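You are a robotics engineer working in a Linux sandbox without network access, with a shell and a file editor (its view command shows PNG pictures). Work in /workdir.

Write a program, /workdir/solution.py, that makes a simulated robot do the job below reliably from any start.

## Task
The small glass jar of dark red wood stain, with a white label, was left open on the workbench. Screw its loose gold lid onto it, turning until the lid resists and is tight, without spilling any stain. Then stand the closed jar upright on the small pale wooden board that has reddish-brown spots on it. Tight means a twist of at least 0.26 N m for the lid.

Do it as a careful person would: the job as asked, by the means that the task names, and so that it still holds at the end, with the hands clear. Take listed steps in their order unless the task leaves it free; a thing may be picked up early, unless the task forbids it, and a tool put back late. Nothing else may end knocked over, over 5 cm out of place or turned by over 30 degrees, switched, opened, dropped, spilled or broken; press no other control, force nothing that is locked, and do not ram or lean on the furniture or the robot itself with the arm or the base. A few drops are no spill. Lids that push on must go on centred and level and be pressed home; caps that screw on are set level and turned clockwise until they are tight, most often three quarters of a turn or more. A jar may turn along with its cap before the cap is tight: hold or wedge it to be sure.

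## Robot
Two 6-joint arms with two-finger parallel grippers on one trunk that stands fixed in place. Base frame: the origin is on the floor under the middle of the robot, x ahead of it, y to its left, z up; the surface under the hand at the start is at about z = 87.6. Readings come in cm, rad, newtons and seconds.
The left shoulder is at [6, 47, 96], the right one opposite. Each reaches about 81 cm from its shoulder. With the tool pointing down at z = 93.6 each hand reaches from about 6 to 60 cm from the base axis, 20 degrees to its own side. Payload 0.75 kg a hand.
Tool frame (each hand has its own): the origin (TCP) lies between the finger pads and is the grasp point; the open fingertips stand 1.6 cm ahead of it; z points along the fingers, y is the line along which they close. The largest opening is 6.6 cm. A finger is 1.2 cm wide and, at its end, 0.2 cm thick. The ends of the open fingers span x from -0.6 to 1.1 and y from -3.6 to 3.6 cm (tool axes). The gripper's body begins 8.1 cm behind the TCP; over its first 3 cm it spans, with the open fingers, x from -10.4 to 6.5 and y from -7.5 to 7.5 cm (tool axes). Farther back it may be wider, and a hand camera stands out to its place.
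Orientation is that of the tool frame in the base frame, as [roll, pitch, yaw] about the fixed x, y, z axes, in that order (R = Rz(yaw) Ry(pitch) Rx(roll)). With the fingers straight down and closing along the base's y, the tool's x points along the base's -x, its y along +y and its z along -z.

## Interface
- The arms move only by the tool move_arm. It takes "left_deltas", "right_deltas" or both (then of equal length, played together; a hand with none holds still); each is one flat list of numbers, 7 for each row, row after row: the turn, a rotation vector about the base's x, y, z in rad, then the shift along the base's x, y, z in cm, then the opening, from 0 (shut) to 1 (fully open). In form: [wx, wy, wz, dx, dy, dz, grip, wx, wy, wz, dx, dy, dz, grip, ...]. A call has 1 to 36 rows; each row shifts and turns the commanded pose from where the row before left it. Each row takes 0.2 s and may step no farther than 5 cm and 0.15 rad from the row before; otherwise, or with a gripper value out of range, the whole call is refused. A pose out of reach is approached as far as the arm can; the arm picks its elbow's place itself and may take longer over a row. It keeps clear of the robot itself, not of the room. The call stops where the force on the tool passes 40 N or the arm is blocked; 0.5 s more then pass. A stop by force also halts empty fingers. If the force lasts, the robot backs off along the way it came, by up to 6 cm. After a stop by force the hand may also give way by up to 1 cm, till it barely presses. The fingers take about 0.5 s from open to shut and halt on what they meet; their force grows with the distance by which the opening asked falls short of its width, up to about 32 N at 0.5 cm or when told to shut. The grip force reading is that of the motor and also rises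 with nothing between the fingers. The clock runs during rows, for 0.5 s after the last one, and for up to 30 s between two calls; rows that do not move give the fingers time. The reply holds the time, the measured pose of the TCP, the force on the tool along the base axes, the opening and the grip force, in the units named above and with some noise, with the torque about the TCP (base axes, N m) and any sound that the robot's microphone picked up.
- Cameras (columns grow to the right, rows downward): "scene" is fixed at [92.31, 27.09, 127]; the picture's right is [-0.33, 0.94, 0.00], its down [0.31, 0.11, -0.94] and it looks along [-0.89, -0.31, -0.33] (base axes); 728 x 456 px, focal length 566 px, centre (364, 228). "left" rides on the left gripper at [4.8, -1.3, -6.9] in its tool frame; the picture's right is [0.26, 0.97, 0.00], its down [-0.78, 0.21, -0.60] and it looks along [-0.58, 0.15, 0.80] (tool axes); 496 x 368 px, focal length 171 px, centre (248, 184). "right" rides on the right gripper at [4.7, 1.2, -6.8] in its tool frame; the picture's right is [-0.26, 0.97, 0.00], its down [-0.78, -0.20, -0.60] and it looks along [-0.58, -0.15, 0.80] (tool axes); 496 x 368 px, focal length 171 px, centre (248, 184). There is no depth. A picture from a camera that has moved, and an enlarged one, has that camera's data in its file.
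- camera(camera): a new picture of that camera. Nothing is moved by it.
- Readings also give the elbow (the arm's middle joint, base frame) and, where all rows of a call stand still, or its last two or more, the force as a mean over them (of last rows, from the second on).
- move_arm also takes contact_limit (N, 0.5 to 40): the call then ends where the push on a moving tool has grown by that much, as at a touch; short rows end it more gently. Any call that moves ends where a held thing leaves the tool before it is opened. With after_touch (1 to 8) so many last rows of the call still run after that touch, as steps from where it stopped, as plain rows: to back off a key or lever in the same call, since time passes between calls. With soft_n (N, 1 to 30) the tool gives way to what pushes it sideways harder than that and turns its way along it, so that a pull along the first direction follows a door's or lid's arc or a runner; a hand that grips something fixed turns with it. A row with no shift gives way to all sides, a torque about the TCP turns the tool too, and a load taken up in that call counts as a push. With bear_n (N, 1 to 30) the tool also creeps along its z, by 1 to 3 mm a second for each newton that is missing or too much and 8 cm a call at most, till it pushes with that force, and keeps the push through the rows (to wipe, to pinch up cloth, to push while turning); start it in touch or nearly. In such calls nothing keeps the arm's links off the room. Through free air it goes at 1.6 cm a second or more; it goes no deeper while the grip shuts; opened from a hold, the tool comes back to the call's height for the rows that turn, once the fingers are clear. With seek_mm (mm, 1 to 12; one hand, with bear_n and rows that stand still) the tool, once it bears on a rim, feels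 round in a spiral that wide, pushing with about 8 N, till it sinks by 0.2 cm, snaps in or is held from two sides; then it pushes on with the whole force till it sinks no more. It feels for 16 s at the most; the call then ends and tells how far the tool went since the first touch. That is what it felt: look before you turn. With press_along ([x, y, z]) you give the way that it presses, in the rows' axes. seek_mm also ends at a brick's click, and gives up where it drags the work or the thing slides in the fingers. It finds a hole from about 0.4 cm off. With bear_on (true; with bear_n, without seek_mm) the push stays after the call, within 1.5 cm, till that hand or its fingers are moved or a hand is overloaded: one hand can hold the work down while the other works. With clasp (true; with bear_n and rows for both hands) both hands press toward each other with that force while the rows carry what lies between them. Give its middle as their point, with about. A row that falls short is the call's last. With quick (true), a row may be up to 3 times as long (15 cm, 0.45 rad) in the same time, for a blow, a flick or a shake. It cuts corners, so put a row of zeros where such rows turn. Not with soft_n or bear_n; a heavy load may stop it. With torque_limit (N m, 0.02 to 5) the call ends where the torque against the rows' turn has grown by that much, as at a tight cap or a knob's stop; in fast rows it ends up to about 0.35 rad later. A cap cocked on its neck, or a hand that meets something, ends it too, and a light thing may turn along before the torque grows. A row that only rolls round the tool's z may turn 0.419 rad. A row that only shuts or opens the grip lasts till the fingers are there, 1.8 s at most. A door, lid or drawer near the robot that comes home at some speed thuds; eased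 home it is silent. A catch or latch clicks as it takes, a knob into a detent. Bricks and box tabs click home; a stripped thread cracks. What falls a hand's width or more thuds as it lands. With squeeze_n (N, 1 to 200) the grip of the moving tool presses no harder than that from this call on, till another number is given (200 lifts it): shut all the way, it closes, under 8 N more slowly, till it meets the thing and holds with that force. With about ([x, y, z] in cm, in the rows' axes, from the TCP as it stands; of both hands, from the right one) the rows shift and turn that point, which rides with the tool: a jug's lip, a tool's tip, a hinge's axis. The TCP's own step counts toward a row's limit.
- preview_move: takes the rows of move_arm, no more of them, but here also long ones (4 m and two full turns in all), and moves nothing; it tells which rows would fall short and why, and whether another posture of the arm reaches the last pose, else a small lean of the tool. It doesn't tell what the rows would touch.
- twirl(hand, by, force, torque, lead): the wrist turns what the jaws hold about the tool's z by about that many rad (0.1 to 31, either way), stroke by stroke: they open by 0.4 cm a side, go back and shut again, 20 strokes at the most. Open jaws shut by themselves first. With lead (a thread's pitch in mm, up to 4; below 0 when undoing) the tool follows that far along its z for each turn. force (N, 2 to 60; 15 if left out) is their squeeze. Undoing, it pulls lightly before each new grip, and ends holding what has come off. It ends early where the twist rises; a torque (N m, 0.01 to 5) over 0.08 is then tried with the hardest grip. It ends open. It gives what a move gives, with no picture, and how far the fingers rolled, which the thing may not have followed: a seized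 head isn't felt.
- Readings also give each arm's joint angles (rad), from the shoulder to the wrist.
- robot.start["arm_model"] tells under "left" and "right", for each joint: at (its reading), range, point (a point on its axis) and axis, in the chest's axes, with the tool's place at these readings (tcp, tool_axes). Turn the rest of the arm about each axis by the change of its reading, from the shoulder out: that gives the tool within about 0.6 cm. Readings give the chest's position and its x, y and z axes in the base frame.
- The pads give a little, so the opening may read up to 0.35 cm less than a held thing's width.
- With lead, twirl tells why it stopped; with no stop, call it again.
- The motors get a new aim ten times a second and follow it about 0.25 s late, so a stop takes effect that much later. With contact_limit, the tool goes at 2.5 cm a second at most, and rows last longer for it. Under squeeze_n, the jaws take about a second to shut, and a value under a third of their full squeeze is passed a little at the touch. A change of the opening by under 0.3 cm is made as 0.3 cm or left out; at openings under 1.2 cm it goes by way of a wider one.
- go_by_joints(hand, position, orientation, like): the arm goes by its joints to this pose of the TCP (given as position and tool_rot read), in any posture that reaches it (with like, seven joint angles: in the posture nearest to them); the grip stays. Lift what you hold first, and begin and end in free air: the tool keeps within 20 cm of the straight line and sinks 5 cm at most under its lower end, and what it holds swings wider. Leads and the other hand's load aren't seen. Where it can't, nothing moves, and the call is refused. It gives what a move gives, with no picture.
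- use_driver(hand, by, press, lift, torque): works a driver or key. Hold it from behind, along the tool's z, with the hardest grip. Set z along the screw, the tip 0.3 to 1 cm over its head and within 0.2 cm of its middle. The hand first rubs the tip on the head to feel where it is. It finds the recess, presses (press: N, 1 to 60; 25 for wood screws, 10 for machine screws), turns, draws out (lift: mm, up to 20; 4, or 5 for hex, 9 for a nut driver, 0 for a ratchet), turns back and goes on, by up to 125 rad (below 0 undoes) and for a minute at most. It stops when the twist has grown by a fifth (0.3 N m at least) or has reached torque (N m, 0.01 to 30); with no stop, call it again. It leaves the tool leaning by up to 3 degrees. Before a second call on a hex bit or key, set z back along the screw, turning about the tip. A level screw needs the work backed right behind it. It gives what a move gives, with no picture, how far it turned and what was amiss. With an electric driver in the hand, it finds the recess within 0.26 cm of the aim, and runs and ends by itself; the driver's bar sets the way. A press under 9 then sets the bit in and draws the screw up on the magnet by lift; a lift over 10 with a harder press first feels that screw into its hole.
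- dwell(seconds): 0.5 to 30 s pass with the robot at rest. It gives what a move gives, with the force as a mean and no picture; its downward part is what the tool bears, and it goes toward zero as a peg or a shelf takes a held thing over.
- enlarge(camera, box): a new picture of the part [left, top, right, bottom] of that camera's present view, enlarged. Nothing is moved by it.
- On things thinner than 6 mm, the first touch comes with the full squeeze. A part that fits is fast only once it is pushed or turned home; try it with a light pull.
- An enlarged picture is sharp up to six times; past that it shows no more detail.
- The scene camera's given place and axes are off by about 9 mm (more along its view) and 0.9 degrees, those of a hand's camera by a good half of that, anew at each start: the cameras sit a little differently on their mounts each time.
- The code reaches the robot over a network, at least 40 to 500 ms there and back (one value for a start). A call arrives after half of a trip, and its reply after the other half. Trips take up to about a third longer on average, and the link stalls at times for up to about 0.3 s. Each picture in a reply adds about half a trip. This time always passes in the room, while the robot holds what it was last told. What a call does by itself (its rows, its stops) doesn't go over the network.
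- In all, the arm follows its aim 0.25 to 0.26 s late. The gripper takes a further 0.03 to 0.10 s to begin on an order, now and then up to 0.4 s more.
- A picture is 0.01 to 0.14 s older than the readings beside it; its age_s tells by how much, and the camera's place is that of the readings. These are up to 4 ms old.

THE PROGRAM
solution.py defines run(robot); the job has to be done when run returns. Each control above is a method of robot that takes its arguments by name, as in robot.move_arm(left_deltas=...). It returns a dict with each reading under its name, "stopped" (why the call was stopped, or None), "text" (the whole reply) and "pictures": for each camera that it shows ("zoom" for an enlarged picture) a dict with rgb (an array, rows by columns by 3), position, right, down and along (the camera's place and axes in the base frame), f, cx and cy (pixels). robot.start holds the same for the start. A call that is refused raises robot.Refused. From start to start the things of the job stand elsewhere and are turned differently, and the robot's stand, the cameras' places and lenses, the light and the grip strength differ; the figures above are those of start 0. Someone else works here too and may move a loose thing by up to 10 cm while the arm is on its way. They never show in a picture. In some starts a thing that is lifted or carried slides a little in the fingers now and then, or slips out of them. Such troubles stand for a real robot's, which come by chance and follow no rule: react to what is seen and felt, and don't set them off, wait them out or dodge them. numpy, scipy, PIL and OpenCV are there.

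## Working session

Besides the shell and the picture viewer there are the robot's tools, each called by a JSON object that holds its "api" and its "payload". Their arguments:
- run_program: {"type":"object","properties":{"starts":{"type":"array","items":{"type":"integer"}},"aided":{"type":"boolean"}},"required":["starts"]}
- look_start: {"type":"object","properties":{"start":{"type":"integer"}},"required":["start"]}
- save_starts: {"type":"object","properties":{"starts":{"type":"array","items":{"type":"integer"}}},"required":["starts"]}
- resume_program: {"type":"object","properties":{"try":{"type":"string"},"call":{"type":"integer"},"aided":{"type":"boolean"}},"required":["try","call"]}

Start 0 reads:
time: 0.0
left_position: [30.17, 18.7, 113.65]
left_tool_rot: [3.133, -0.007, 3.14]
left_force: [0.2, -0.1, 0.0]
left_ft_torque: [-0.01, 0.04, -0.04]
left_finger_gap: 6.59
left_finger_force: 0.0
left_joint angles: [0.864, 0.089, 0.0, 1.203, 0.0, 1.862, 0.862]
left_elbow: [11.61, 40.5, 125.4]
right_position: [28.18, -6.89, 111.48]
right_tool_rot: [-3.133, -0.007, -3.138]
right_force: [1.5, 1.7, 1.7]
right_ft_torque: [-0.05, 0.02, -0.03]
right_finger_gap: 6.59
right_finger_force: 0.1
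right_joint angles: [1.065, 0.436, 0.0, 0.768, 0.003, 1.948, 1.061]
right_elbow: [14.8, -31.19, 120.69]
chest position: [0.01, -0.0, 96.0]
chest axes: [[1.0, 0.0, 0.0], [0.0, 1.0, 0.0], [0.0, 0.0, 1.0]]
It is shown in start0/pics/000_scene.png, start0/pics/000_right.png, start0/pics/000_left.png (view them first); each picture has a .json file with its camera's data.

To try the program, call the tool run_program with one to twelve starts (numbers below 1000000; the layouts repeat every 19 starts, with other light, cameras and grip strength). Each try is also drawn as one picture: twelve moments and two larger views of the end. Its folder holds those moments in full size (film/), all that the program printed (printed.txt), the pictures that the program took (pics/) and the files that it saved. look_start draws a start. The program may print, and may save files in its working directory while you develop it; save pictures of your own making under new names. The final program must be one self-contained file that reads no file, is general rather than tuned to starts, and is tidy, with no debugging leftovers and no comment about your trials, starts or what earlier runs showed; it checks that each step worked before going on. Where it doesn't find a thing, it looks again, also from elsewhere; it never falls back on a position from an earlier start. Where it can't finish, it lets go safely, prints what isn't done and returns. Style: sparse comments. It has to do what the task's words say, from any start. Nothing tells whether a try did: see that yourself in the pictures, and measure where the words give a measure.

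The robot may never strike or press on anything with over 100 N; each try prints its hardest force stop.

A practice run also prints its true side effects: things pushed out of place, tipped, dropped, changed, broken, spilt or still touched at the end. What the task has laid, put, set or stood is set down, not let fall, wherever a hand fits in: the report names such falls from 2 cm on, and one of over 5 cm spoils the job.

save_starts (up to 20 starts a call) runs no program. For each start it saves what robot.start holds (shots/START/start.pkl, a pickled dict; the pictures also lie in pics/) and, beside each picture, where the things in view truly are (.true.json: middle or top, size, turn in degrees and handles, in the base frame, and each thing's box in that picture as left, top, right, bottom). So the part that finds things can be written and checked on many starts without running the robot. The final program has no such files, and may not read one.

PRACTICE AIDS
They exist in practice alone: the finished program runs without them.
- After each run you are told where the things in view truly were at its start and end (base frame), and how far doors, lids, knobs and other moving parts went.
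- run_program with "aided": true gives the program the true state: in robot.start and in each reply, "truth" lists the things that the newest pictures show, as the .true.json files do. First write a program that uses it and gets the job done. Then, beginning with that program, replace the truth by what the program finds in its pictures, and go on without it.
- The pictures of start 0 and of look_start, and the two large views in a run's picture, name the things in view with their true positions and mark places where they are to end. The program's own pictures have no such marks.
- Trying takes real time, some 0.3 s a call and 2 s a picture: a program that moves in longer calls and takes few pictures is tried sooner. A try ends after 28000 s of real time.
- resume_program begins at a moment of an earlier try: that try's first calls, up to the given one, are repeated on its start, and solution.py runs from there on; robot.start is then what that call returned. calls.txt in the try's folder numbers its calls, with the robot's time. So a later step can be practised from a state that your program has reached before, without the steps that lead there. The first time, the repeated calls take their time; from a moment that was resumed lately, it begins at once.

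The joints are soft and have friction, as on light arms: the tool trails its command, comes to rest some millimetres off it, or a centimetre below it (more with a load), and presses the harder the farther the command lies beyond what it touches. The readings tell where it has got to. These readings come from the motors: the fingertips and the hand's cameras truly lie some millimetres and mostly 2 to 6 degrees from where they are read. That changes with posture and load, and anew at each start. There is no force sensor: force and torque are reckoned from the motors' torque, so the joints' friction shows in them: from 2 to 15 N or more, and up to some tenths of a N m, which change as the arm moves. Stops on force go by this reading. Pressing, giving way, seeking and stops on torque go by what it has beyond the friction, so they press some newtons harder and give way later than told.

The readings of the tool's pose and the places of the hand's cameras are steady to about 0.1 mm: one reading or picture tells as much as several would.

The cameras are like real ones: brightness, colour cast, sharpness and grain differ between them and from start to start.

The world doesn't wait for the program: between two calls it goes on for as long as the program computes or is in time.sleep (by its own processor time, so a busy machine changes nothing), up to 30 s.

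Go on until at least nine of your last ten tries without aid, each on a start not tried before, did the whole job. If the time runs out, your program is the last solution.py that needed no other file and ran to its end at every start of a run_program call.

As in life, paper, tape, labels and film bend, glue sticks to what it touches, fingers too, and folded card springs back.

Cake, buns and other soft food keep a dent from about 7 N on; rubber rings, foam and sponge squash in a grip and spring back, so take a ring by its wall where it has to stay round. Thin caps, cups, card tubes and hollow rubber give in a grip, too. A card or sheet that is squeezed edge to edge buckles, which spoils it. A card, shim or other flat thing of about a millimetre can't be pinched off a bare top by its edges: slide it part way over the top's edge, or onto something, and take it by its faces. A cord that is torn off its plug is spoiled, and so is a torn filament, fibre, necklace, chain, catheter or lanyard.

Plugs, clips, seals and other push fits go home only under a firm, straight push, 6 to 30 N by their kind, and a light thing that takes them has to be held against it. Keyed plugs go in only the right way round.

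```bash
cd /workdir; ls -laR . | head -50; cat start0/pics/*.json; nproc; free -g; python3 -c "import cv2, scipy, numpy; print(cv2.__version__, scipy.__version__, numpy.__version__)"
```

```text
.:
total 16
drwxr-xr-x  4 agent agent 4096 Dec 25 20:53 .
drwxr-xr-x 22 root  root  4096 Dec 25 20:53 ..
drwxr-xr-x  2 agent agent 4096 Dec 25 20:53 pics
drwxr-xr-x  3 agent agent 4096 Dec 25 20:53 start0

./pics:
total 8
drwxr-xr-x 2 agent agent 4096 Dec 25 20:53 .
drwxr-xr-x 4 agent agent 4096 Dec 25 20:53 ..

./start0:
total 12
drwxr-xr-x 3 agent agent 4096 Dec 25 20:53 .
drwxr-xr-x 4 agent agent 4096 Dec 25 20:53 ..
drwxr-xr-x 2 agent agent 4096 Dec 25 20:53 pics

./start0/pics:
total 1100
drwxr-xr-x 2 agent agent   4096 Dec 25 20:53 .
drwxr-xr-x 3 agent agent   4096 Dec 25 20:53 ..
-rw-r--r-- 1 agent agent    196 Jan  1  1970 000_left.json
-rw-r--r-- 1 agent agent 289025 Jan  1  1970 000_left.png
-rw-r--r-- 1 agent agent    197 Jan  1  1970 000_right.json
-rw-r--r-- 1 agent agent 281018 Jan  1  1970 000_right.png
-rw-r--r-- 1 agent agent    195 Jan  1  1970 000_scene.json
-rw-r--r-- 1 agent agent 529074 Jan  1  1970 000_scene.png
{"position": [25.44, 17.41, 120.69], "right": [-0.2549, 0.9669, 0.0099], "down": [0.7802, 0.1996, 0.5928], "along": [0.5712, 0.1588, -0.8053], "f": 171.0, "cx": 248.0, "cy": 184.0, "age_s": 0.034}{"position": [23.53, -5.57, 118.4], "right": [0.2515, 0.9677, -0.0111], "down": [0.7813, -0.1963, 0.5924], "along": [0.5712, -0.1577, -0.8055], "f": 171.0, "cx": 248.0, "cy": 184.0, "age_s": 0.026}{"position": [92.31, 27.09, 127.0], "right": [-0.3294, 0.9442, 0.0], "down": [0.3104, 0.1083, -0.9444], "along": [-0.8917, -0.3111, -0.3287], "f": 565.5, "cx": 364.0, "cy": 228.0, "age_s": 0.085}2
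               total        used        free      shared  buff/cache   available
Mem:               3           0           3           0           0           3
Swap:              0           0           0
4.12.0 1.16.1 2.3.5
```

View /workdir/start0/pics/000_scene.png

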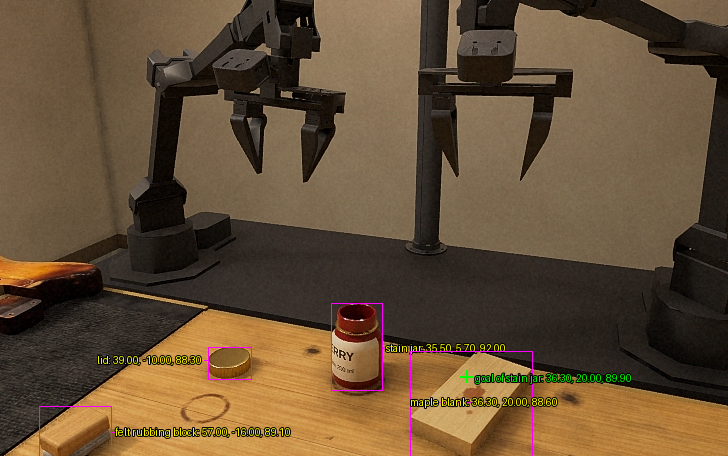

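View /workdir/start0/pics/000_right.png

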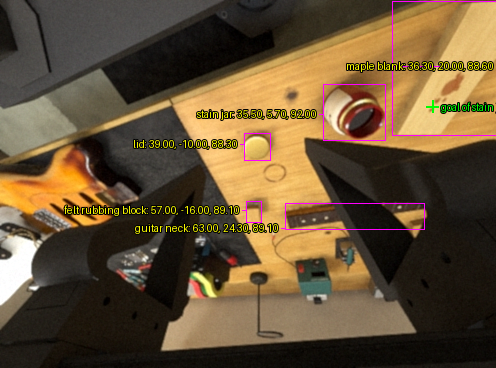

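View /workdir/start0/pics/000_left.png

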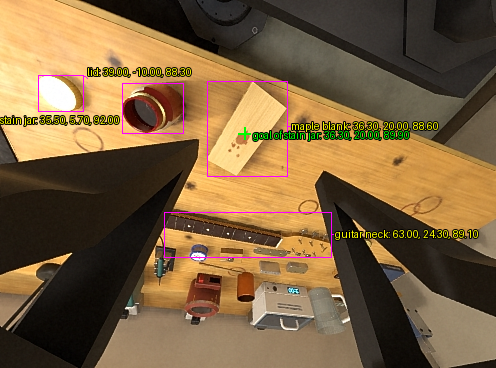

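{"api": "save_starts", "payload": {"starts": [0,1,2,3,4,5,6,7,8,9,10,11,12,13,14,15,16,17,18]}}

```text
shots/0: start.pkl, pics/000_scene.true.json, pics/000_right.true.json, pics/000_left.true.json
shots/1: start.pkl, pics/000_scene.true.json, pics/000_right.true.json, pics/000_left.true.json
shots/2: start.pkl, pics/000_scene.true.json, pics/000_right.true.json, pics/000_left.true.json
shots/3: start.pkl, pics/000_scene.true.json, pics/000_right.true.json, pics/000_left.true.json
shots/4: start.pkl, pics/000_scene.true.json, pics/000_right.true.json, pics/000_left.true.json
shots/5: start.pkl, pics/000_scene.true.json, pics/000_right.true.json, pics/000_left.true.json
shots/6: start.pkl, pics/000_scene.true.json, pics/000_right.true.json, pics/000_left.true.json
shots/7: start.pkl, pics/000_scene.true.json, pics/000_right.true.json, pics/000_left.true.json
shots/8: start.pkl, pics/000_scene.true.json, pics/000_right.true.json, pics/000_left.true.json
shots/9: start.pkl, pics/000_scene.true.json, pics/000_right.true.json, pics/000_left.true.json
shots/10: start.pkl, pics/000_scene.true.json, pics/000_right.true.json, pics/000_left.true.json
shots/11: start.pkl, pics/000_scene.true.json, pics/000_right.true.json, pics/000_left.true.json
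shots/12: start.pkl, pics/000_scene.true.json, pics/000_right.true.json, pics/000_left.true.json
shots/13: start.pkl, pics/000_scene.true.json, pics/000_right.true.json, pics/000_left.true.json
shots/14: start.pkl, pics/000_scene.true.json, pics/000_right.true.json, pics/000_left.true.json
shots/15: start.pkl, pics/000_scene.true.json, pics/000_right.true.json, pics/000_left.true.json
shots/16: start.pkl, pics/000_scene.true.json, pics/000_right.true.json, pics/000_left.true.json
shots/17: start.pkl, pics/000_scene.true.json, pics/000_right.true.json, pics/000_left.true.json
shots/18: start.pkl, pics/000_scene.true.json, pics/000_right.true.json, pics/000_left.true.json
```

```bash
cd /workdir; ls shots/0 shots/0/pics; cat shots/0/pics/000_scene.true.json; echo; python3 -c "
import pickle, pprint
d=pickle.load(open('shots/0/start.pkl','rb'))
for k,v in d.items():
    if k=='pictures':
        for c,p in v.items(): print(c,{a:(b if a!='rgb' else b.shape) for a,b in p.items()})
    else: print(k); pprint.pprint(v,width=200)
"
python3 - <<'E'
from PIL import Image
for cam in ['scene','left','right']:
    ims=[Image.open(f'/workdir/shots/{i}/pics/000_{cam}.png') for i in range(19)]
    w,h=ims[0].size
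    for part in range(2):
        sub=ims[part*10:part*10+10]
        cols=3
        M=Image.new('RGB',(w*cols,h*4))
        for j,im in enumerate(sub): M.paste(im,((j%cols)*w,(j//cols)*h))
        M.save(f'/tmp/m_{cam}_{part}.png')
E
```

```text
shots/0:
pics
start.pkl

shots/0/pics:
000_left.json
000_left.png
000_left.true.json
000_right.json
000_right.png
000_right.true.json
000_scene.json
000_scene.png
000_scene.true.json
{"time_s": 0.0, "things": [{"name": "stain jar", "centre": [35.5, 5.7, 92.0], "size": [6.0, 6.0, 8.8], "yaw": 47.0, "tilt": 0, "foot_top_z": [87.6, 96.4], "box": [331, 303, 382, 390]}, {"name": "maple blank", "centre": [36.3, 20.0, 88.6], "size": [7.0, 16.0, 2.0], "yaw": 74.0, "tilt": 0, "foot_top_z": [87.6, 89.6], "box": [410, 351, 532, 456]}, {"name": "lid", "centre": [39.0, -10.0, 88.3], "size": [5.1, 5.1, 1.5], "yaw": -90.0, "tilt": 0, "foot_top_z": [87.6, 89.1], "box": [208, 347, 251, 379]}, {"name": "felt rubbing block", "centre": [57.0, -16.0, 89.1], "size": [5.5, 3.5, 3.0], "yaw": -10.0, "tilt": 0, "foot_top_z": [87.6, 90.6], "box": [39, 406, 111, 456]}, {"name": "guitar neck", "centre": [63.0, 24.3, 89.1], "size": [64.6, 7.5, 3.0], "yaw": 90.0, "tilt": 0, "foot_top_z": [87.6, 90.6]}]}
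stopped
None
text
('time: 0.0\n'
 'left_position: [30.17, 18.7, 113.65]\n'
 'left_tool_rot: [3.133, -0.007, 3.14]\n'
 'left_force: [0.2, -0.1, 0.0]\n'
 'left_ft_torque: [-0.01, 0.04, -0.04]\n'
 'left_finger_gap: 6.59\n'
 'left_finger_force: 0.0\n'
 'left_joint angles: [0.864, 0.089, 0.0, 1.203, 0.0, 1.862, 0.862]\n'
 'left_elbow: [11.61, 40.5, 125.4]\n'
 'right_position: [28.18, -6.89, 111.48]\n'
 'right_tool_rot: [-3.133, -0.007, -3.138]\n'
 'right_force: [1.5, 1.7, 1.7]\n'
 'right_ft_torque: [-0.05, 0.02, -0.03]\n'
 'right_finger_gap: 6.59\n'
 'right_finger_force: 0.1\n'
 'right_joint angles: [1.065, 0.436, 0.0, 0.768, 0.003, 1.948, 1.061]\n'
 'right_elbow: [14.8, -31.19, 120.69]\n'
 'chest position: [0.01, -0.0, 96.0]\n'
 'chest axes: [[1.0, 0.0, 0.0], [0.0, 1.0, 0.0], [0.0, 0.0, 1.0]]')
time
0.0
left_position
[30.17, 18.7, 113.65]
left_tool_rot
[3.133, -0.007, 3.14]
left_force
[0.2, -0.1, 0.0]
left_ft_torque
[-0.01, 0.04, -0.04]
left_finger_gap
6.59
left_finger_force
0.0
left_joint angles
[0.864, 0.089, 0.0, 1.203, 0.0, 1.862, 0.862]
left_elbow
[11.61, 40.5, 125.4]
right_position
[28.18, -6.89, 111.48]
right_tool_rot
[-3.133, -0.007, -3.138]
right_force
[1.5, 1.7, 1.7]
right_ft_torque
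[-0.05, 0.02, -0.03]
right_finger_gap
6.59
right_finger_force
0.1
right_joint angles
[1.065, 0.436, 0.0, 0.768, 0.003, 1.948, 1.061]
right_elbow
[14.8, -31.19, 120.69]
chest position
[0.01, -0.0, 96.0]
chest axes
[[1.0, 0.0, 0.0], [0.0, 1.0, 0.0], [0.0, 0.0, 1.0]]
scene {'position': array([ 92.31,  27.09, 127.  ]), 'right': array([-0.3294,  0.9442,  0.    ]), 'down': array([ 0.3104,  0.1083, -0.9444]), 'along': array([-0.8917, -0.3111, -0.3287]), 'f': 565.5, 'cx': 364.0, 'cy': 228.0, 'age_s': 0.085, 'rgb': (456, 728, 3)}
right {'position': array([ 23.53,  -5.57, 118.4 ]), 'right': array([ 0.2515,  0.9677, -0.0111]), 'down': array([ 0.7813, -0.1963,  0.5924]), 'along': array([ 0.5712, -0.1577, -0.8055]), 'f': 171.0, 'cx': 248.0, 'cy': 184.0, 'age_s': 0.026, 'rgb': (368, 496, 3)}
left {'position': array([ 25.44,  17.41, 120.69]), 'right': array([-0.2549,  0.9669,  0.0099]), 'down': array([0.7802, 0.1996, 0.5928]), 'along': array([ 0.5712,  0.1588, -0.8053]), 'f': 171.0, 'cx': 248.0, 'cy': 184.0, 'age_s': 0.034, 'rgb': (368, 496, 3)}
arm_model
{'left': {'at': [0.86481, 0.08866, 0.0, 1.20253, -0.0007, 1.86227, 0.86272],
          'axis': [[0.0, 0.0, -1.0], [0.7609, 0.6488, 0.0], [0.0, 0.0, 0.0], [0.7609, 0.6488, 0.0], [-0.6236, 0.7314, -0.2761], [0.7608, 0.649, 0.0007], [0.0071, -0.0095, 0.9999]],
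          'point': [[6.0, 47.0, -4.8], [6.0, 47.0, 0.0], [6.0, 47.0, 0.0], [11.57, 40.47, 29.36], [24.04, 25.84, 34.88], [30.28, 18.52, 37.64], [30.2, 18.62, 27.16]],
          'range': [[-3.05433, 3.05433], [-1.81514, 1.22173], [0.0, 0.0], [0.03491, 3.10669], [-3.05433, 3.05433], [-1.8326, 2.19911], [-3.05433, 3.05433]],
          'slides': [False, False, False, False, False, False, False],
          'tcp': [30.14, 18.71, 17.66],
          'tool_axes': [[-1.0, 0.001, 0.0064], [0.0011, 1.0, 0.0095], [-0.0063, 0.0095, -0.9999]]},
 'right': {'at': [1.06465, 0.43546, 0.0, 0.76882, 0.00314, 1.94866, 1.06064],
           'axis': [[0.0, 0.0, 1.0], [-0.8746, 0.4848, 0.0], [0.0, 0.0, 0.0], [-0.8746, 0.4848, 0.0], [0.4526, 0.8166, 0.3583], [-0.8752, 0.4838, 0.003], [-0.0081, -0.0085, -0.9999]],
           'point': [[6.0, -47.0, -4.81], [6.0, -47.0, 0.0], [6.0, -47.0, 0.0], [14.75, -31.21, 24.69], [23.8, -14.88, 31.85], [28.33, -6.71, 35.44], [28.25, -6.8, 24.96]],
           'range': [[-3.05433, 3.05433], [-1.81514, 1.22173], [0.0, 0.0], [0.03491, 3.10669], [-3.05433, 3.05433], [-1.8326, 2.19911], [-3.05433, 3.05433]],
           'slides': [False, False, False, False, False, False, False],
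           'tcp': [28.18, -6.88, 15.46],
           'tool_axes': [[-1.0, -0.0043, 0.0073], [-0.0044, 1.0, -0.0085], [-0.0073, -0.0085, -0.9999]]}}
```

View /tmp/m_scene_0.png

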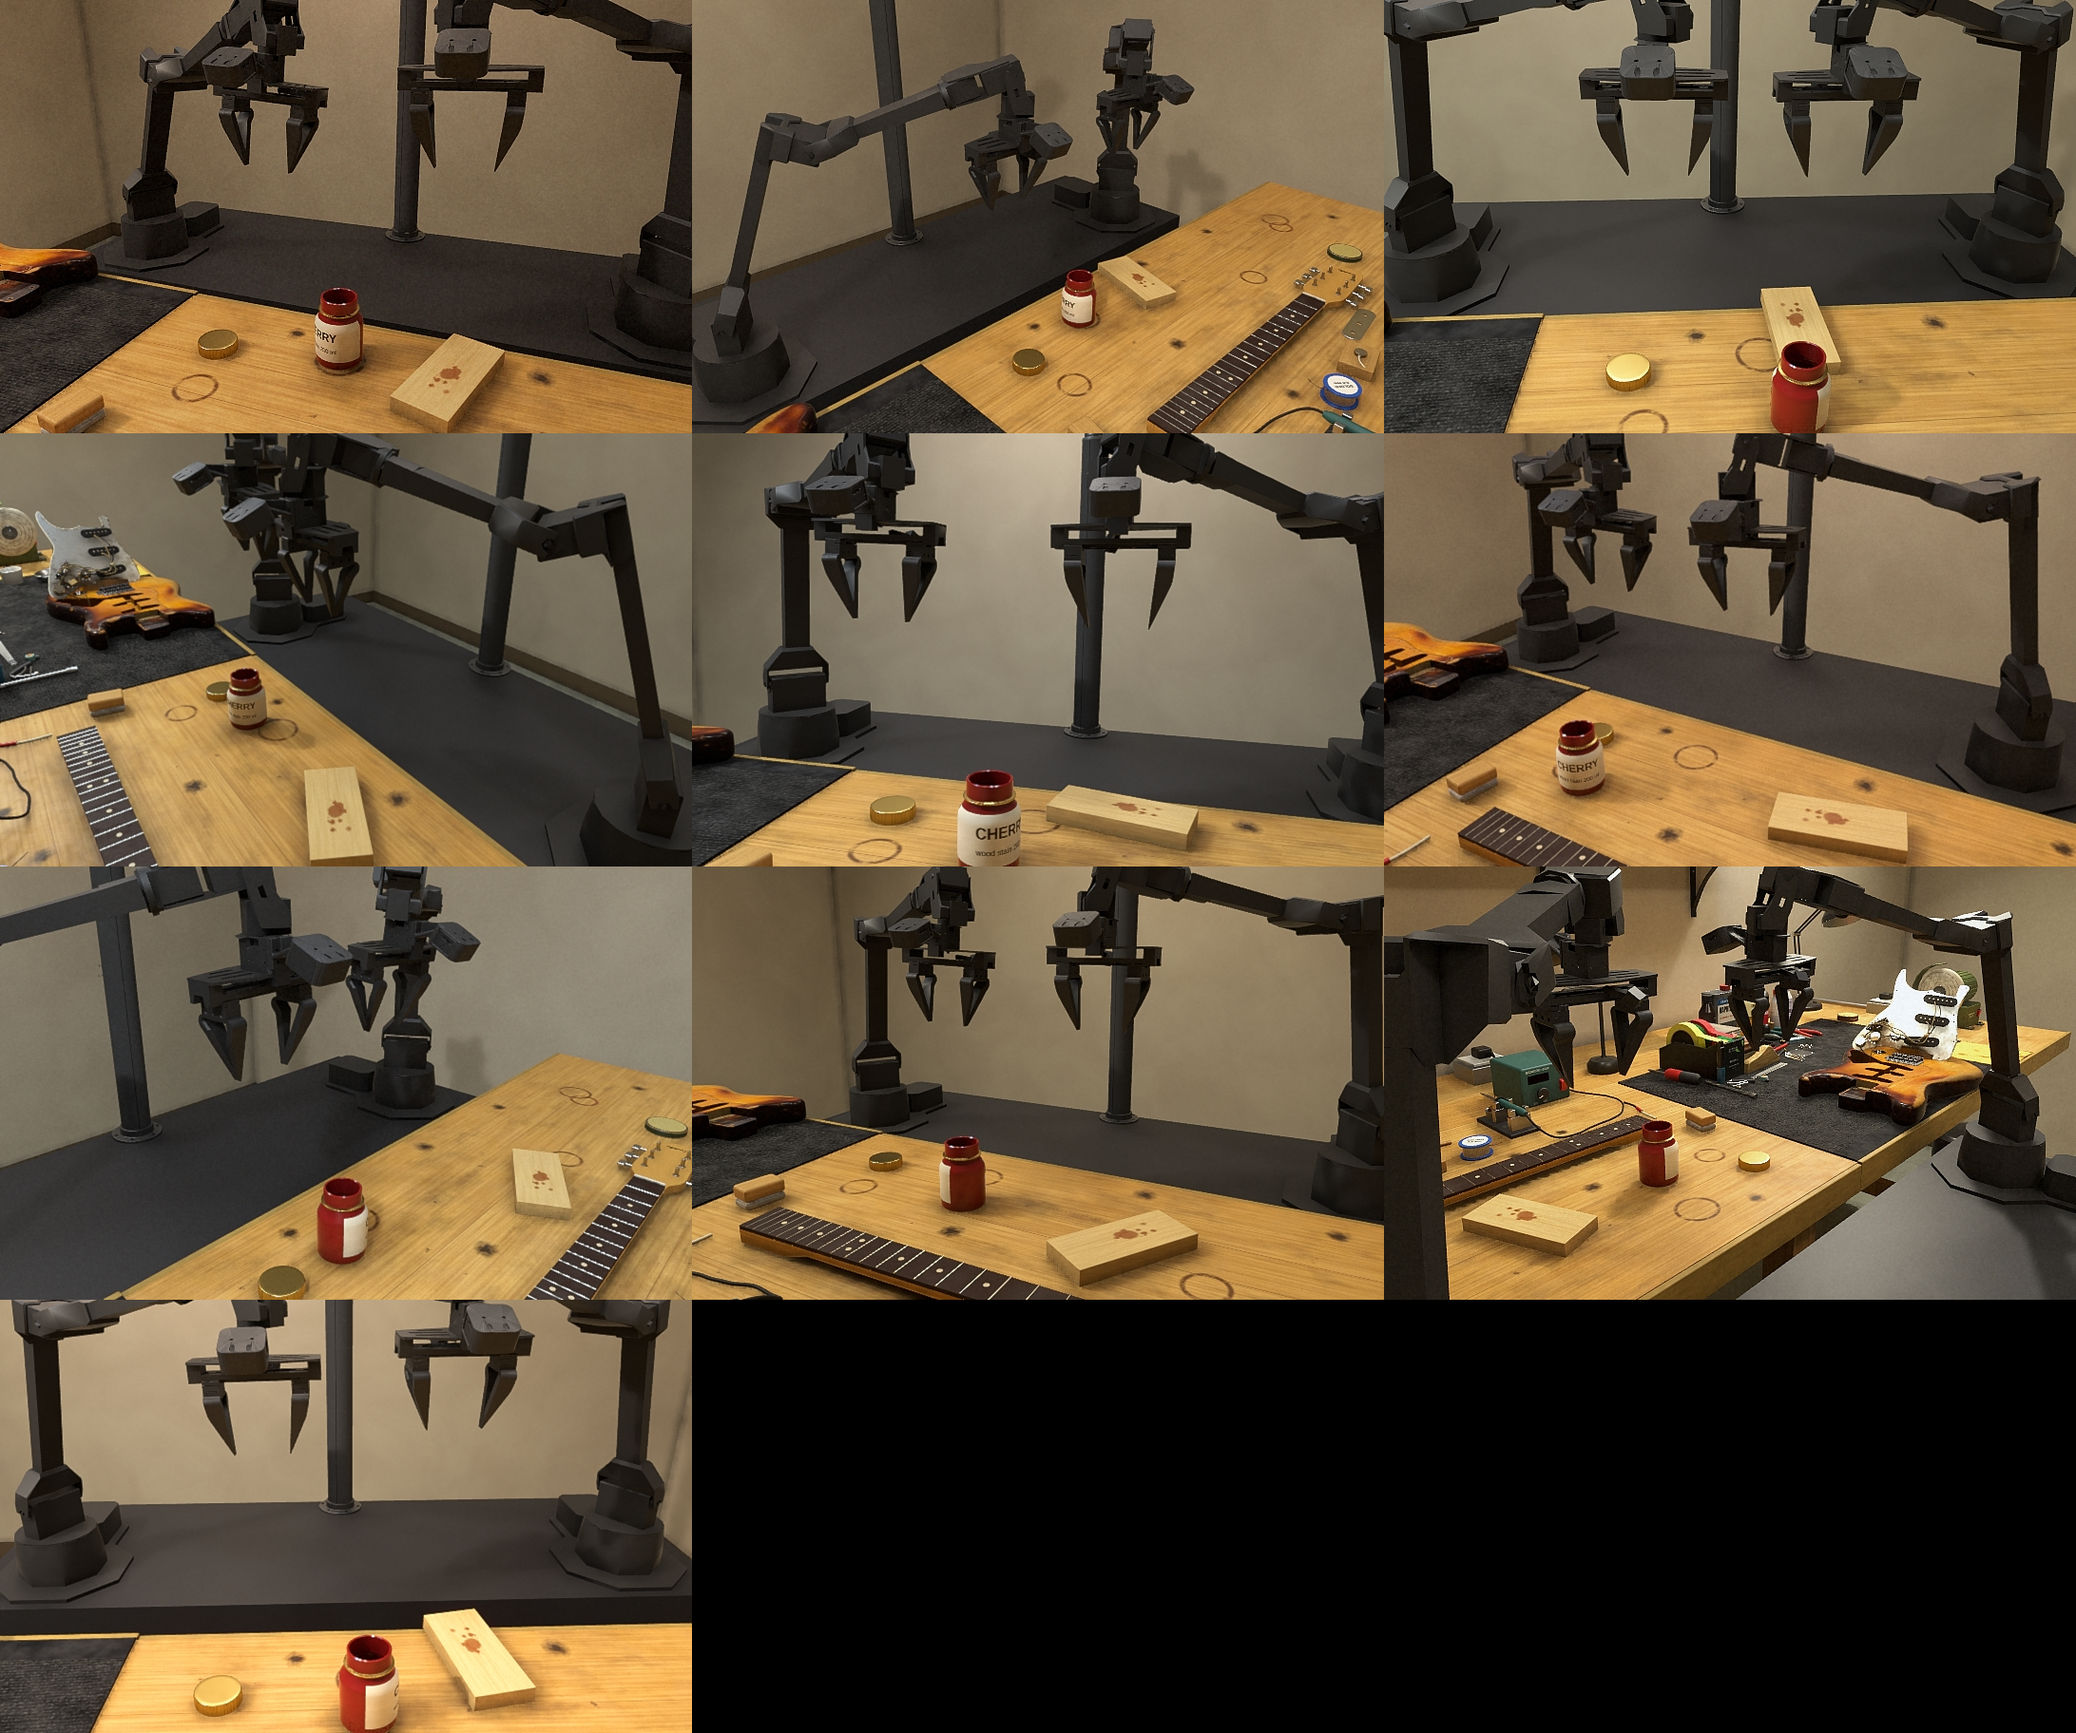

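View /tmp/m_scene_1.png

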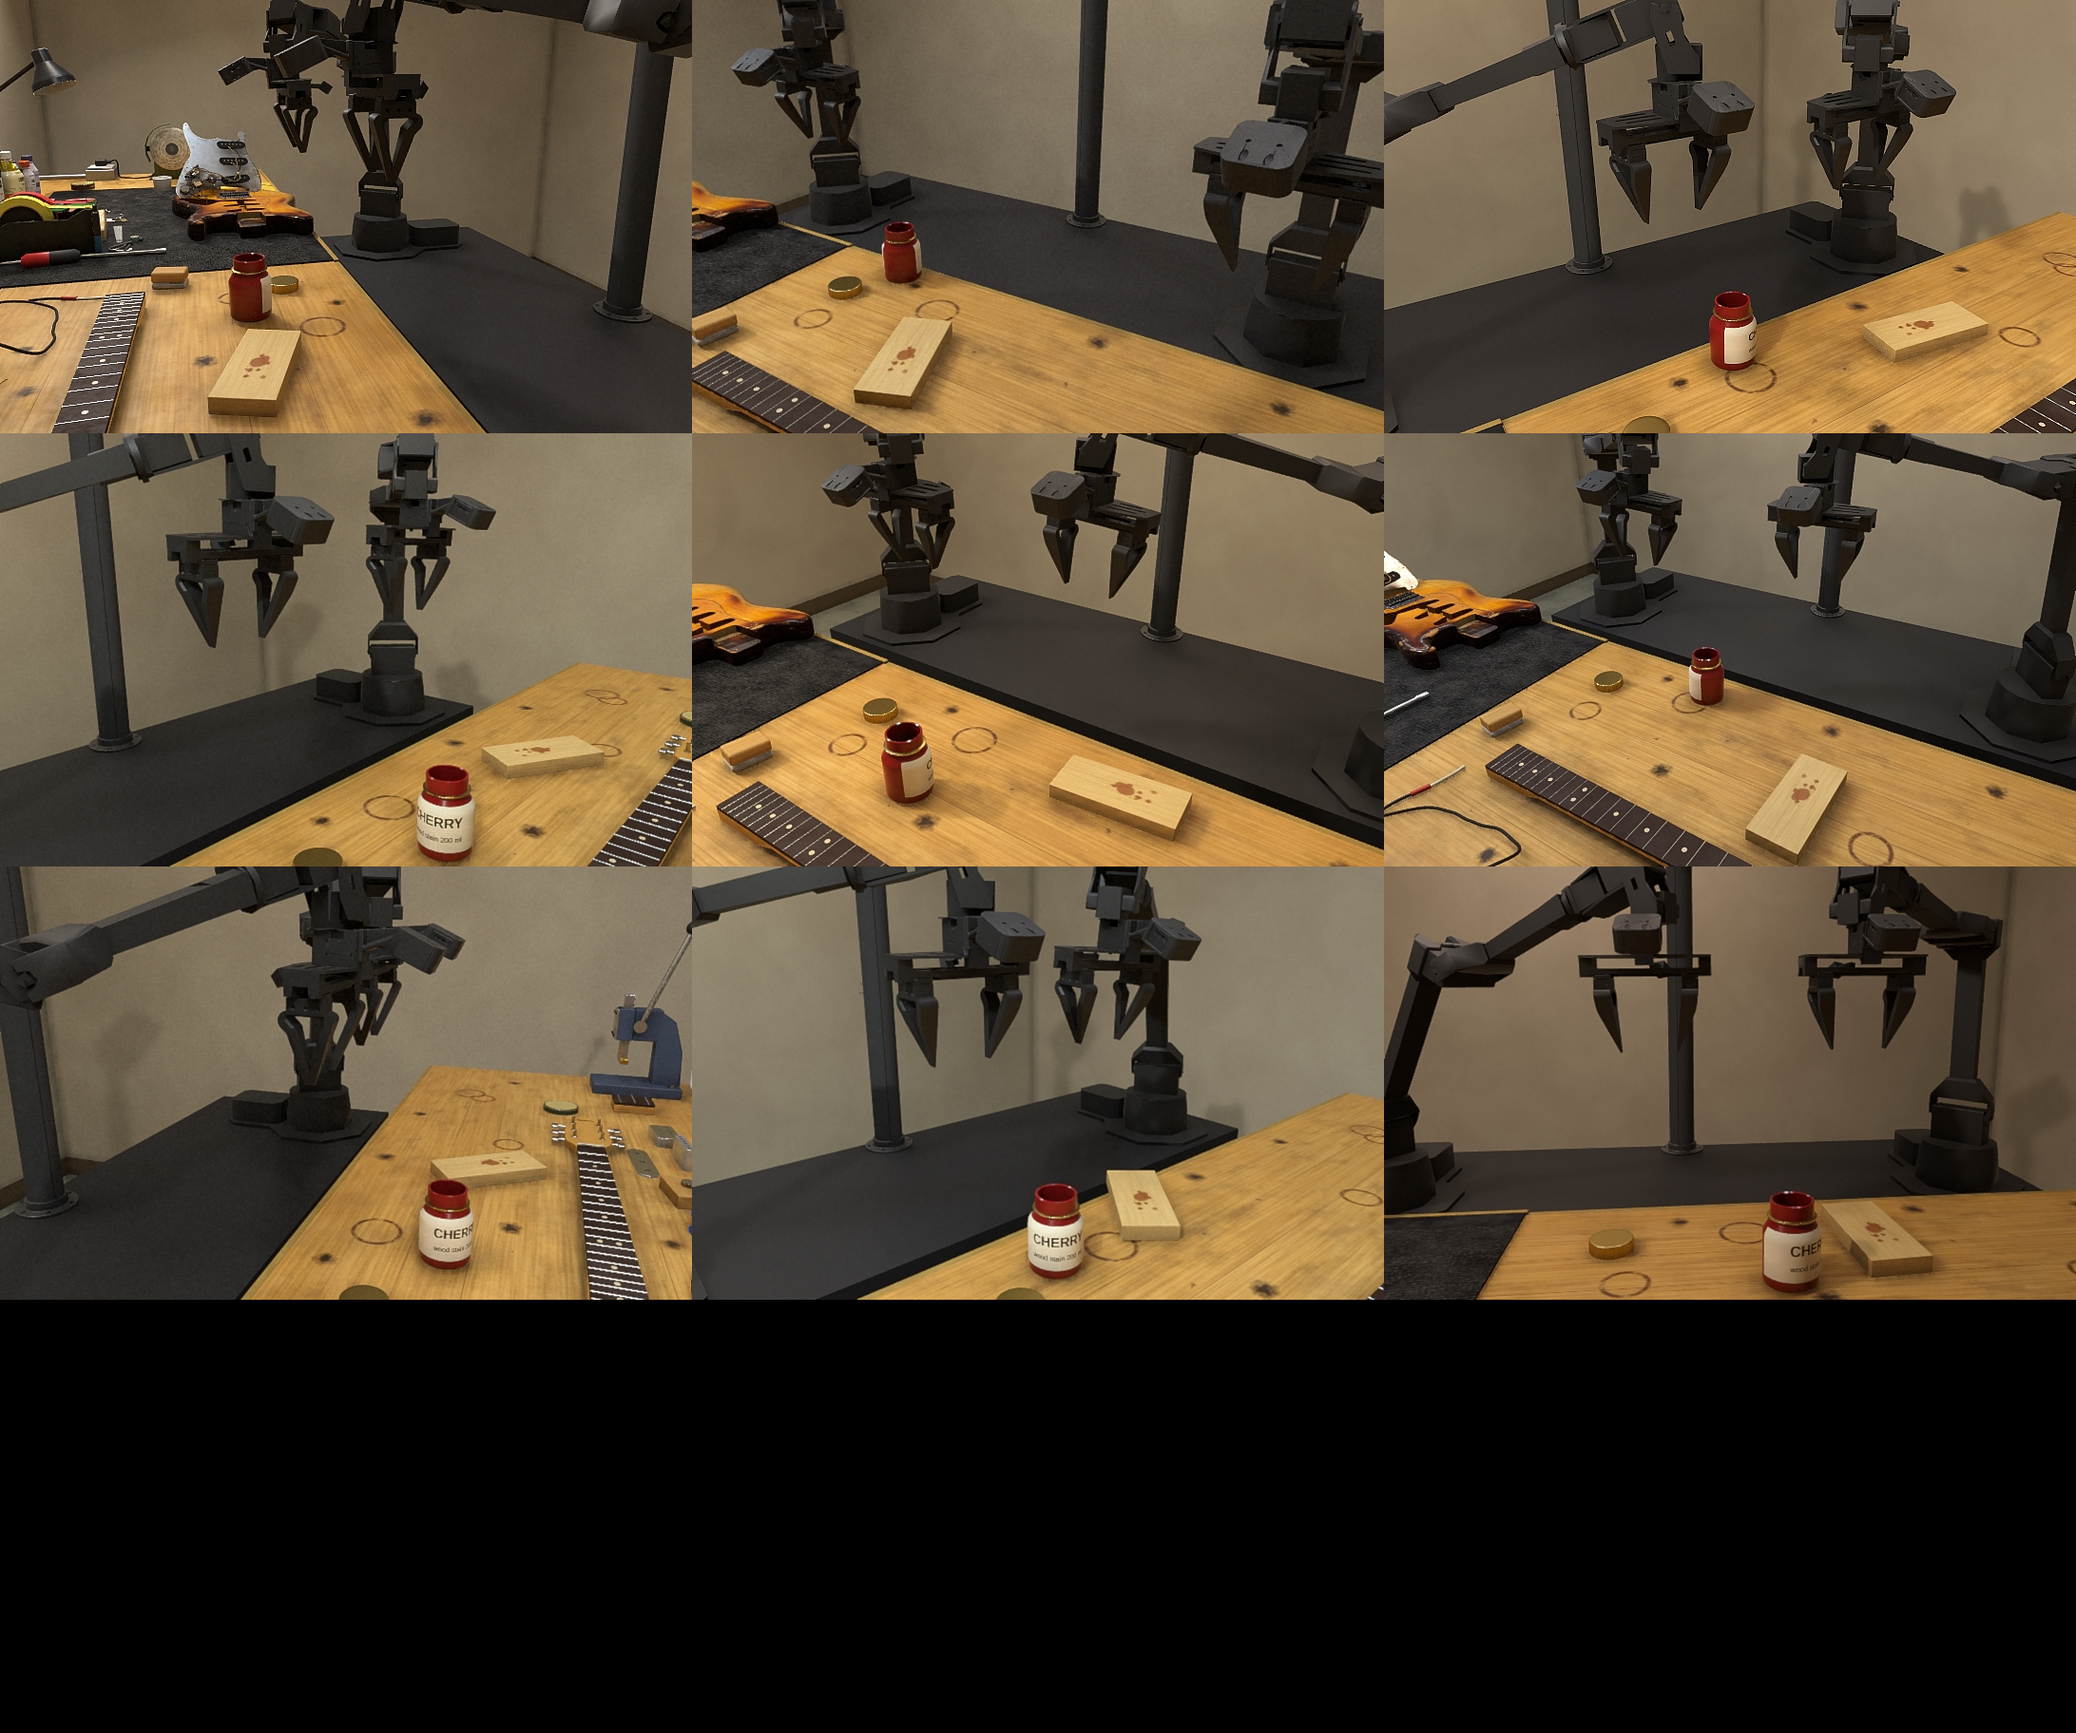

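```bash
cd /workdir; python3 - <<'E'
import pickle, json, numpy as np
for i in range(19):
    d=pickle.load(open(f'shots/{i}/start.pkl','rb'))
    T={}
    for c in ['scene','left','right']:
        for t in json.load(open(f'shots/{i}/pics/000_{c}.true.json'))['things']: T[t['name']]=t
    s=f'{i:2d} '
    for n in ['stain jar','lid','maple blank','felt rubbing block','guitar neck']:
        t=T.get(n); s+= f"{n[:5]} {t['centre']} {t['yaw']:.0f} " if t else f'{n} none '
    print(s)
    print('    L',d['left_position'],'R',d['right_position'],'cam',d['pictures']['scene']['position'],d['pictures']['scene']['f'],d['pictures']['left']['f'],d['pictures']['right']['f'],d['chest position'], T['stain jar']['size'],T['lid']['size'],T['maple blank']['size'], set(T)-{'stain jar','lid','maple blank','felt rubbing block','guitar neck'})
E
```

```text
 0 stain [35.5, 5.7, 92.0] 47 lid [39.0, -10.0, 88.3] -90 maple [36.3, 20.0, 88.6] 74 felt  [57.0, -16.0, 89.1] -10 guita [63.0, 24.3, 89.1] 90 
    L [30.17, 18.7, 113.65] R [28.18, -6.89, 111.48] cam [ 92.31  27.09 127.  ] 565.5 171.0 171.0 [0.01, -0.0, 96.0] [6.0, 6.0, 8.8] [5.1, 5.1, 1.5] [7.0, 16.0, 2.0] set()
 1 stain [35.7, 0.3, 92.0] -31 lid [39.0, -15.0, 88.3] -90 maple [35.5, 17.0, 88.6] 74 felt  [57.0, -21.0, 89.1] -10 guita [63.0, 19.3, 89.1] 90 
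    L [31.04, 17.21, 115.16] R [27.73, -8.46, 111.45] cam [ 94.64 -67.24 148.5 ] 626.4 171.0 171.0 [0.02, 0.01, 96.01] [6.0, 6.0, 8.8] [5.1, 5.1, 1.5] [7.0, 16.0, 2.0] {'sixth tuning key'}
 2 stain [42.0, 3.4, 92.0] -127 lid [34.0, -15.0, 88.3] -90 maple [27.4, 6.0, 88.6] -89 felt  [52.0, -21.0, 89.1] -10 guita [58.0, 19.3, 89.1] 90 
    L [27.31, 9.88, 111.44] R [26.61, -11.5, 111.53] cam [ 88.6   -8.75 135.08] 626.4 171.0 171.0 [0.02, 0.0, 96.01] [6.0, 6.0, 8.8] [5.1, 5.1, 1.5] [7.0, 16.0, 2.0] set()
 3 stain [33.8, -3.8, 92.0] 124 lid [34.0, -15.0, 88.3] -90 maple [34.9, 23.5, 88.6] 152 felt  [52.0, -21.0, 89.1] -10 guita [58.0, 19.3, 89.1] 90 
    L [27.54, 9.06, 111.51] R [25.73, -13.25, 113.82] cam [ 62.82  65.63 134.28] 555.6 171.0 171.0 [-0.0, 0.01, 96.0] [6.0, 6.0, 8.8] [5.1, 5.1, 1.5] [7.0, 16.0, 2.0] set()
 4 stain [41.7, -1.0, 92.0] 141 lid [34.0, -15.0, 88.3] -90 maple [28.9, 10.9, 88.6] 168 felt  [52.0, -21.0, 89.1] -10 guita [58.0, 19.3, 89.1] 90 
    L [27.43, 9.66, 111.52] R [30.34, -18.32, 111.56] cam [ 92.37  14.5  117.26] 604.7 171.0 171.0 [0.01, -0.01, 96.0] [6.0, 6.0, 8.8] [5.1, 5.1, 1.5] [7.0, 16.0, 2.0] {'spliced lead', 'truss rod wrench'}
 5 stain [44.1, -4.0, 92.0] 122 lid [34.0, -10.0, 88.3] -90 maple [36.9, 29.7, 88.6] 13 felt  [52.0, -16.0, 89.1] -10 guita [58.0, 24.3, 89.1] 90 
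    L [26.33, 12.25, 111.54] R [27.08, -10.2, 111.54] cam [ 92.56  44.64 135.36] 626.4 171.0 171.0 [-0.01, 0.01, 96.02] [6.0, 6.0, 8.8] [5.1, 5.1, 1.5] [7.0, 16.0, 2.0] set()
 6 stain [34.1, -5.2, 92.0] 165 lid [34.0, -15.0, 88.3] -90 maple [45.4, 25.4, 88.6] 28 felt  [52.0, -21.0, 89.1] -10 guita [58.0, 19.3, 89.1] 90 
    L [26.35, 12.23, 111.52] R [26.93, -10.85, 111.48] cam [ 73.71 -51.29 132.66] 626.4 171.0 171.0 [0.01, -0.01, 96.01] [6.0, 6.0, 8.8] [5.1, 5.1, 1.5] [7.0, 16.0, 2.0] {'sixth tuning key'}
 7 stain [39.9, -1.1, 92.0] -29 lid [34.0, -20.0, 88.3] -90 maple [42.3, 22.2, 88.6] -125 felt  [52.0, -26.0, 89.1] -10 guita [58.0, 14.3, 89.1] 90 
    L [25.99, 12.94, 111.58] R [26.09, -12.61, 111.6] cam [ 97.72  39.13 120.78] 592.9 171.0 171.0 [0.01, 0.01, 95.99] [6.0, 6.0, 8.8] [5.1, 5.1, 1.5] [7.0, 16.0, 2.0] set()
 8 stain [41.6, -1.4, 92.0] 8 lid [34.0, -15.0, 88.3] -90 maple [43.1, 19.4, 88.6] 110 felt  [52.0, -21.0, 89.1] -10 guita [58.0, 19.3, 89.1] 90 
    L [31.43, 16.43, 111.47] R [27.17, -10.14, 111.45] cam [-21.72  52.84 128.89] 626.4 171.0 171.0 [-0.01, 0.01, 96.0] [6.0, 6.0, 8.8] [5.1, 5.1, 1.5] [7.0, 16.0, 2.0] set()
 9 stain [47.3, 1.0, 92.0] -160 lid [44.0, -15.0, 88.3] -90 maple [38.3, 14.2, 88.6] -80 felt  [62.0, -21.0, 89.1] -10 guitar neck none 
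    L [26.43, 11.98, 114.18] R [26.68, -11.43, 111.48] cam [ 96.4   -2.47 132.34] 625.3 171.0 171.0 [0.01, -0.03, 96.0] [6.0, 6.0, 8.8] [5.1, 5.1, 1.5] [7.0, 16.0, 2.0] set()
10 stain [40.2, -5.4, 92.0] -33 lid [34.0, -15.0, 88.3] -90 maple [40.9, 12.1, 88.6] 160 felt  [52.0, -21.0, 89.1] -10 guita [58.0, 19.3, 89.1] 90 
    L [26.8, 11.11, 111.53] R [30.2, -18.51, 111.58] cam [ 47.02  68.34 119.84] 564.8 171.0 171.0 [0.0, 0.01, 96.0] [6.0, 6.0, 8.8] [5.1, 5.1, 1.5] [7.0, 16.0, 2.0] {'spliced lead', 'truss rod wrench'}
11 stain [25.4, -10.8, 92.0] -61 lid [34.0, -15.0, 88.3] -90 maple [43.2, 6.3, 88.6] 111 felt  [52.0, -21.0, 89.1] -10 guita [58.0, 19.3, 89.1] 90 
    L [39.69, 47.01, 111.27] R [29.92, -18.97, 111.55] cam [ 89.67  53.93 134.91] 626.4 171.0 171.0 [-0.0, 0.01, 96.0] [6.0, 6.0, 8.8] [5.1, 5.1, 1.5] [7.0, 16.0, 2.0] {'first tuning key', 'fifth tuning key', 'tremolo block', 'pickup cover', 'fretting test block', 'third tuning key', 'fourth tuning key', 'oiling tin', 'sixth tuning key', 'control plate', 'second tuning key'}
12 stain [26.5, 1.4, 92.0] 155 lid [34.0, -15.0, 88.3] -90 maple [37.3, 26.4, 88.6] -10 felt  [52.0, -21.0, 89.1] -10 guita [58.0, 19.3, 89.1] 90 
    L [31.37, 16.52, 111.57] R [28.09, -7.24, 111.44] cam [ 81.75 -36.45 132.74] 626.4 171.0 171.0 [0.02, -0.01, 96.0] [6.0, 6.0, 8.8] [5.1, 5.1, 1.5] [7.0, 16.0, 2.0] set()
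13 stain [46.3, 2.3, 92.0] 7 lid [39.0, -10.0, 88.3] -90 maple [44.7, 31.5, 88.6] -32 felt  [57.0, -16.0, 89.1] -10 guita [63.0, 24.3, 89.1] 90 
    L [30.67, 17.83, 111.59] R [27.63, -8.83, 111.47] cam [ 77.66 -49.55 123.2 ] 626.4 171.0 171.0 [-0.01, 0.01, 96.0] [6.0, 6.0, 8.8] [5.1, 5.1, 1.5] [7.0, 16.0, 2.0] set()
14 stain [48.9, -3.7, 92.0] -115 lid [39.0, -20.0, 88.3] -90 maple [35.8, 19.1, 88.6] -174 felt  [57.0, -26.0, 89.1] -10 guita [63.0, 14.3, 89.1] 90 
    L [27.3, 10.06, 111.52] R [31.37, -16.53, 111.56] cam [ 87.66  42.56 136.83] 626.4 171.0 171.0 [-0.01, -0.01, 96.0] [6.0, 6.0, 8.8] [5.1, 5.1, 1.5] [7.0, 16.0, 2.0] set()
15 stain [33.1, -2.4, 92.0] -15 lid [39.0, -20.0, 88.3] -90 maple [48.5, 22.0, 88.6] -92 felt  [57.0, -26.0, 89.1] -10 guita [63.0, 14.3, 89.1] 90 
    L [25.79, 13.21, 111.57] R [31.36, -16.44, 111.54] cam [ 93.93  38.22 138.29] 518.1 171.0 171.0 [0.01, -0.01, 95.99] [6.0, 6.0, 8.8] [5.1, 5.1, 1.5] [7.0, 16.0, 2.0] set()
16 stain [40.1, -2.4, 92.0] 41 lid [34.0, -15.0, 88.3] -90 maple [42.7, 22.5, 88.6] 122 felt  [52.0, -21.0, 89.1] -10 guita [58.0, 19.3, 89.1] 90 
    L [27.11, 10.31, 111.56] R [27.71, -8.47, 111.49] cam [ 47.62 -65.35 126.13] 626.4 171.0 171.0 [-0.0, 0.02, 96.0] [6.0, 6.0, 8.8] [5.1, 5.1, 1.5] [7.0, 16.0, 2.0] set()
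17 stain [34.8, -6.7, 92.0] 56 lid [39.0, -15.0, 88.3] -90 maple [32.2, 10.7, 88.6] 49 felt  [57.0, -21.0, 89.1] -10 guita [63.0, 19.3, 89.1] 90 
    L [28.25, 6.75, 111.41] R [26.23, -12.29, 111.61] cam [ 74.1  -43.4  124.05] 590.9 171.0 171.0 [0.0, -0.0, 96.0] [6.0, 6.0, 8.8] [5.1, 5.1, 1.5] [7.0, 16.0, 2.0] set()
18 stain [43.2, 9.0, 92.0] 134 lid [34.0, -10.0, 88.3] -90 maple [35.5, 20.5, 88.6] 93 felt  [52.0, -16.0, 89.1] -10 guita [58.0, 24.3, 89.1] 90 
    L [28.91, 20.51, 111.64] R [28.46, -5.6, 111.49] cam [ 99.49  -3.8  117.65] 606.3 171.0 171.0 [-0.0, 0.02, 96.01] [6.0, 6.0, 8.8] [5.1, 5.1, 1.5] [7.0, 16.0, 2.0] set()
```

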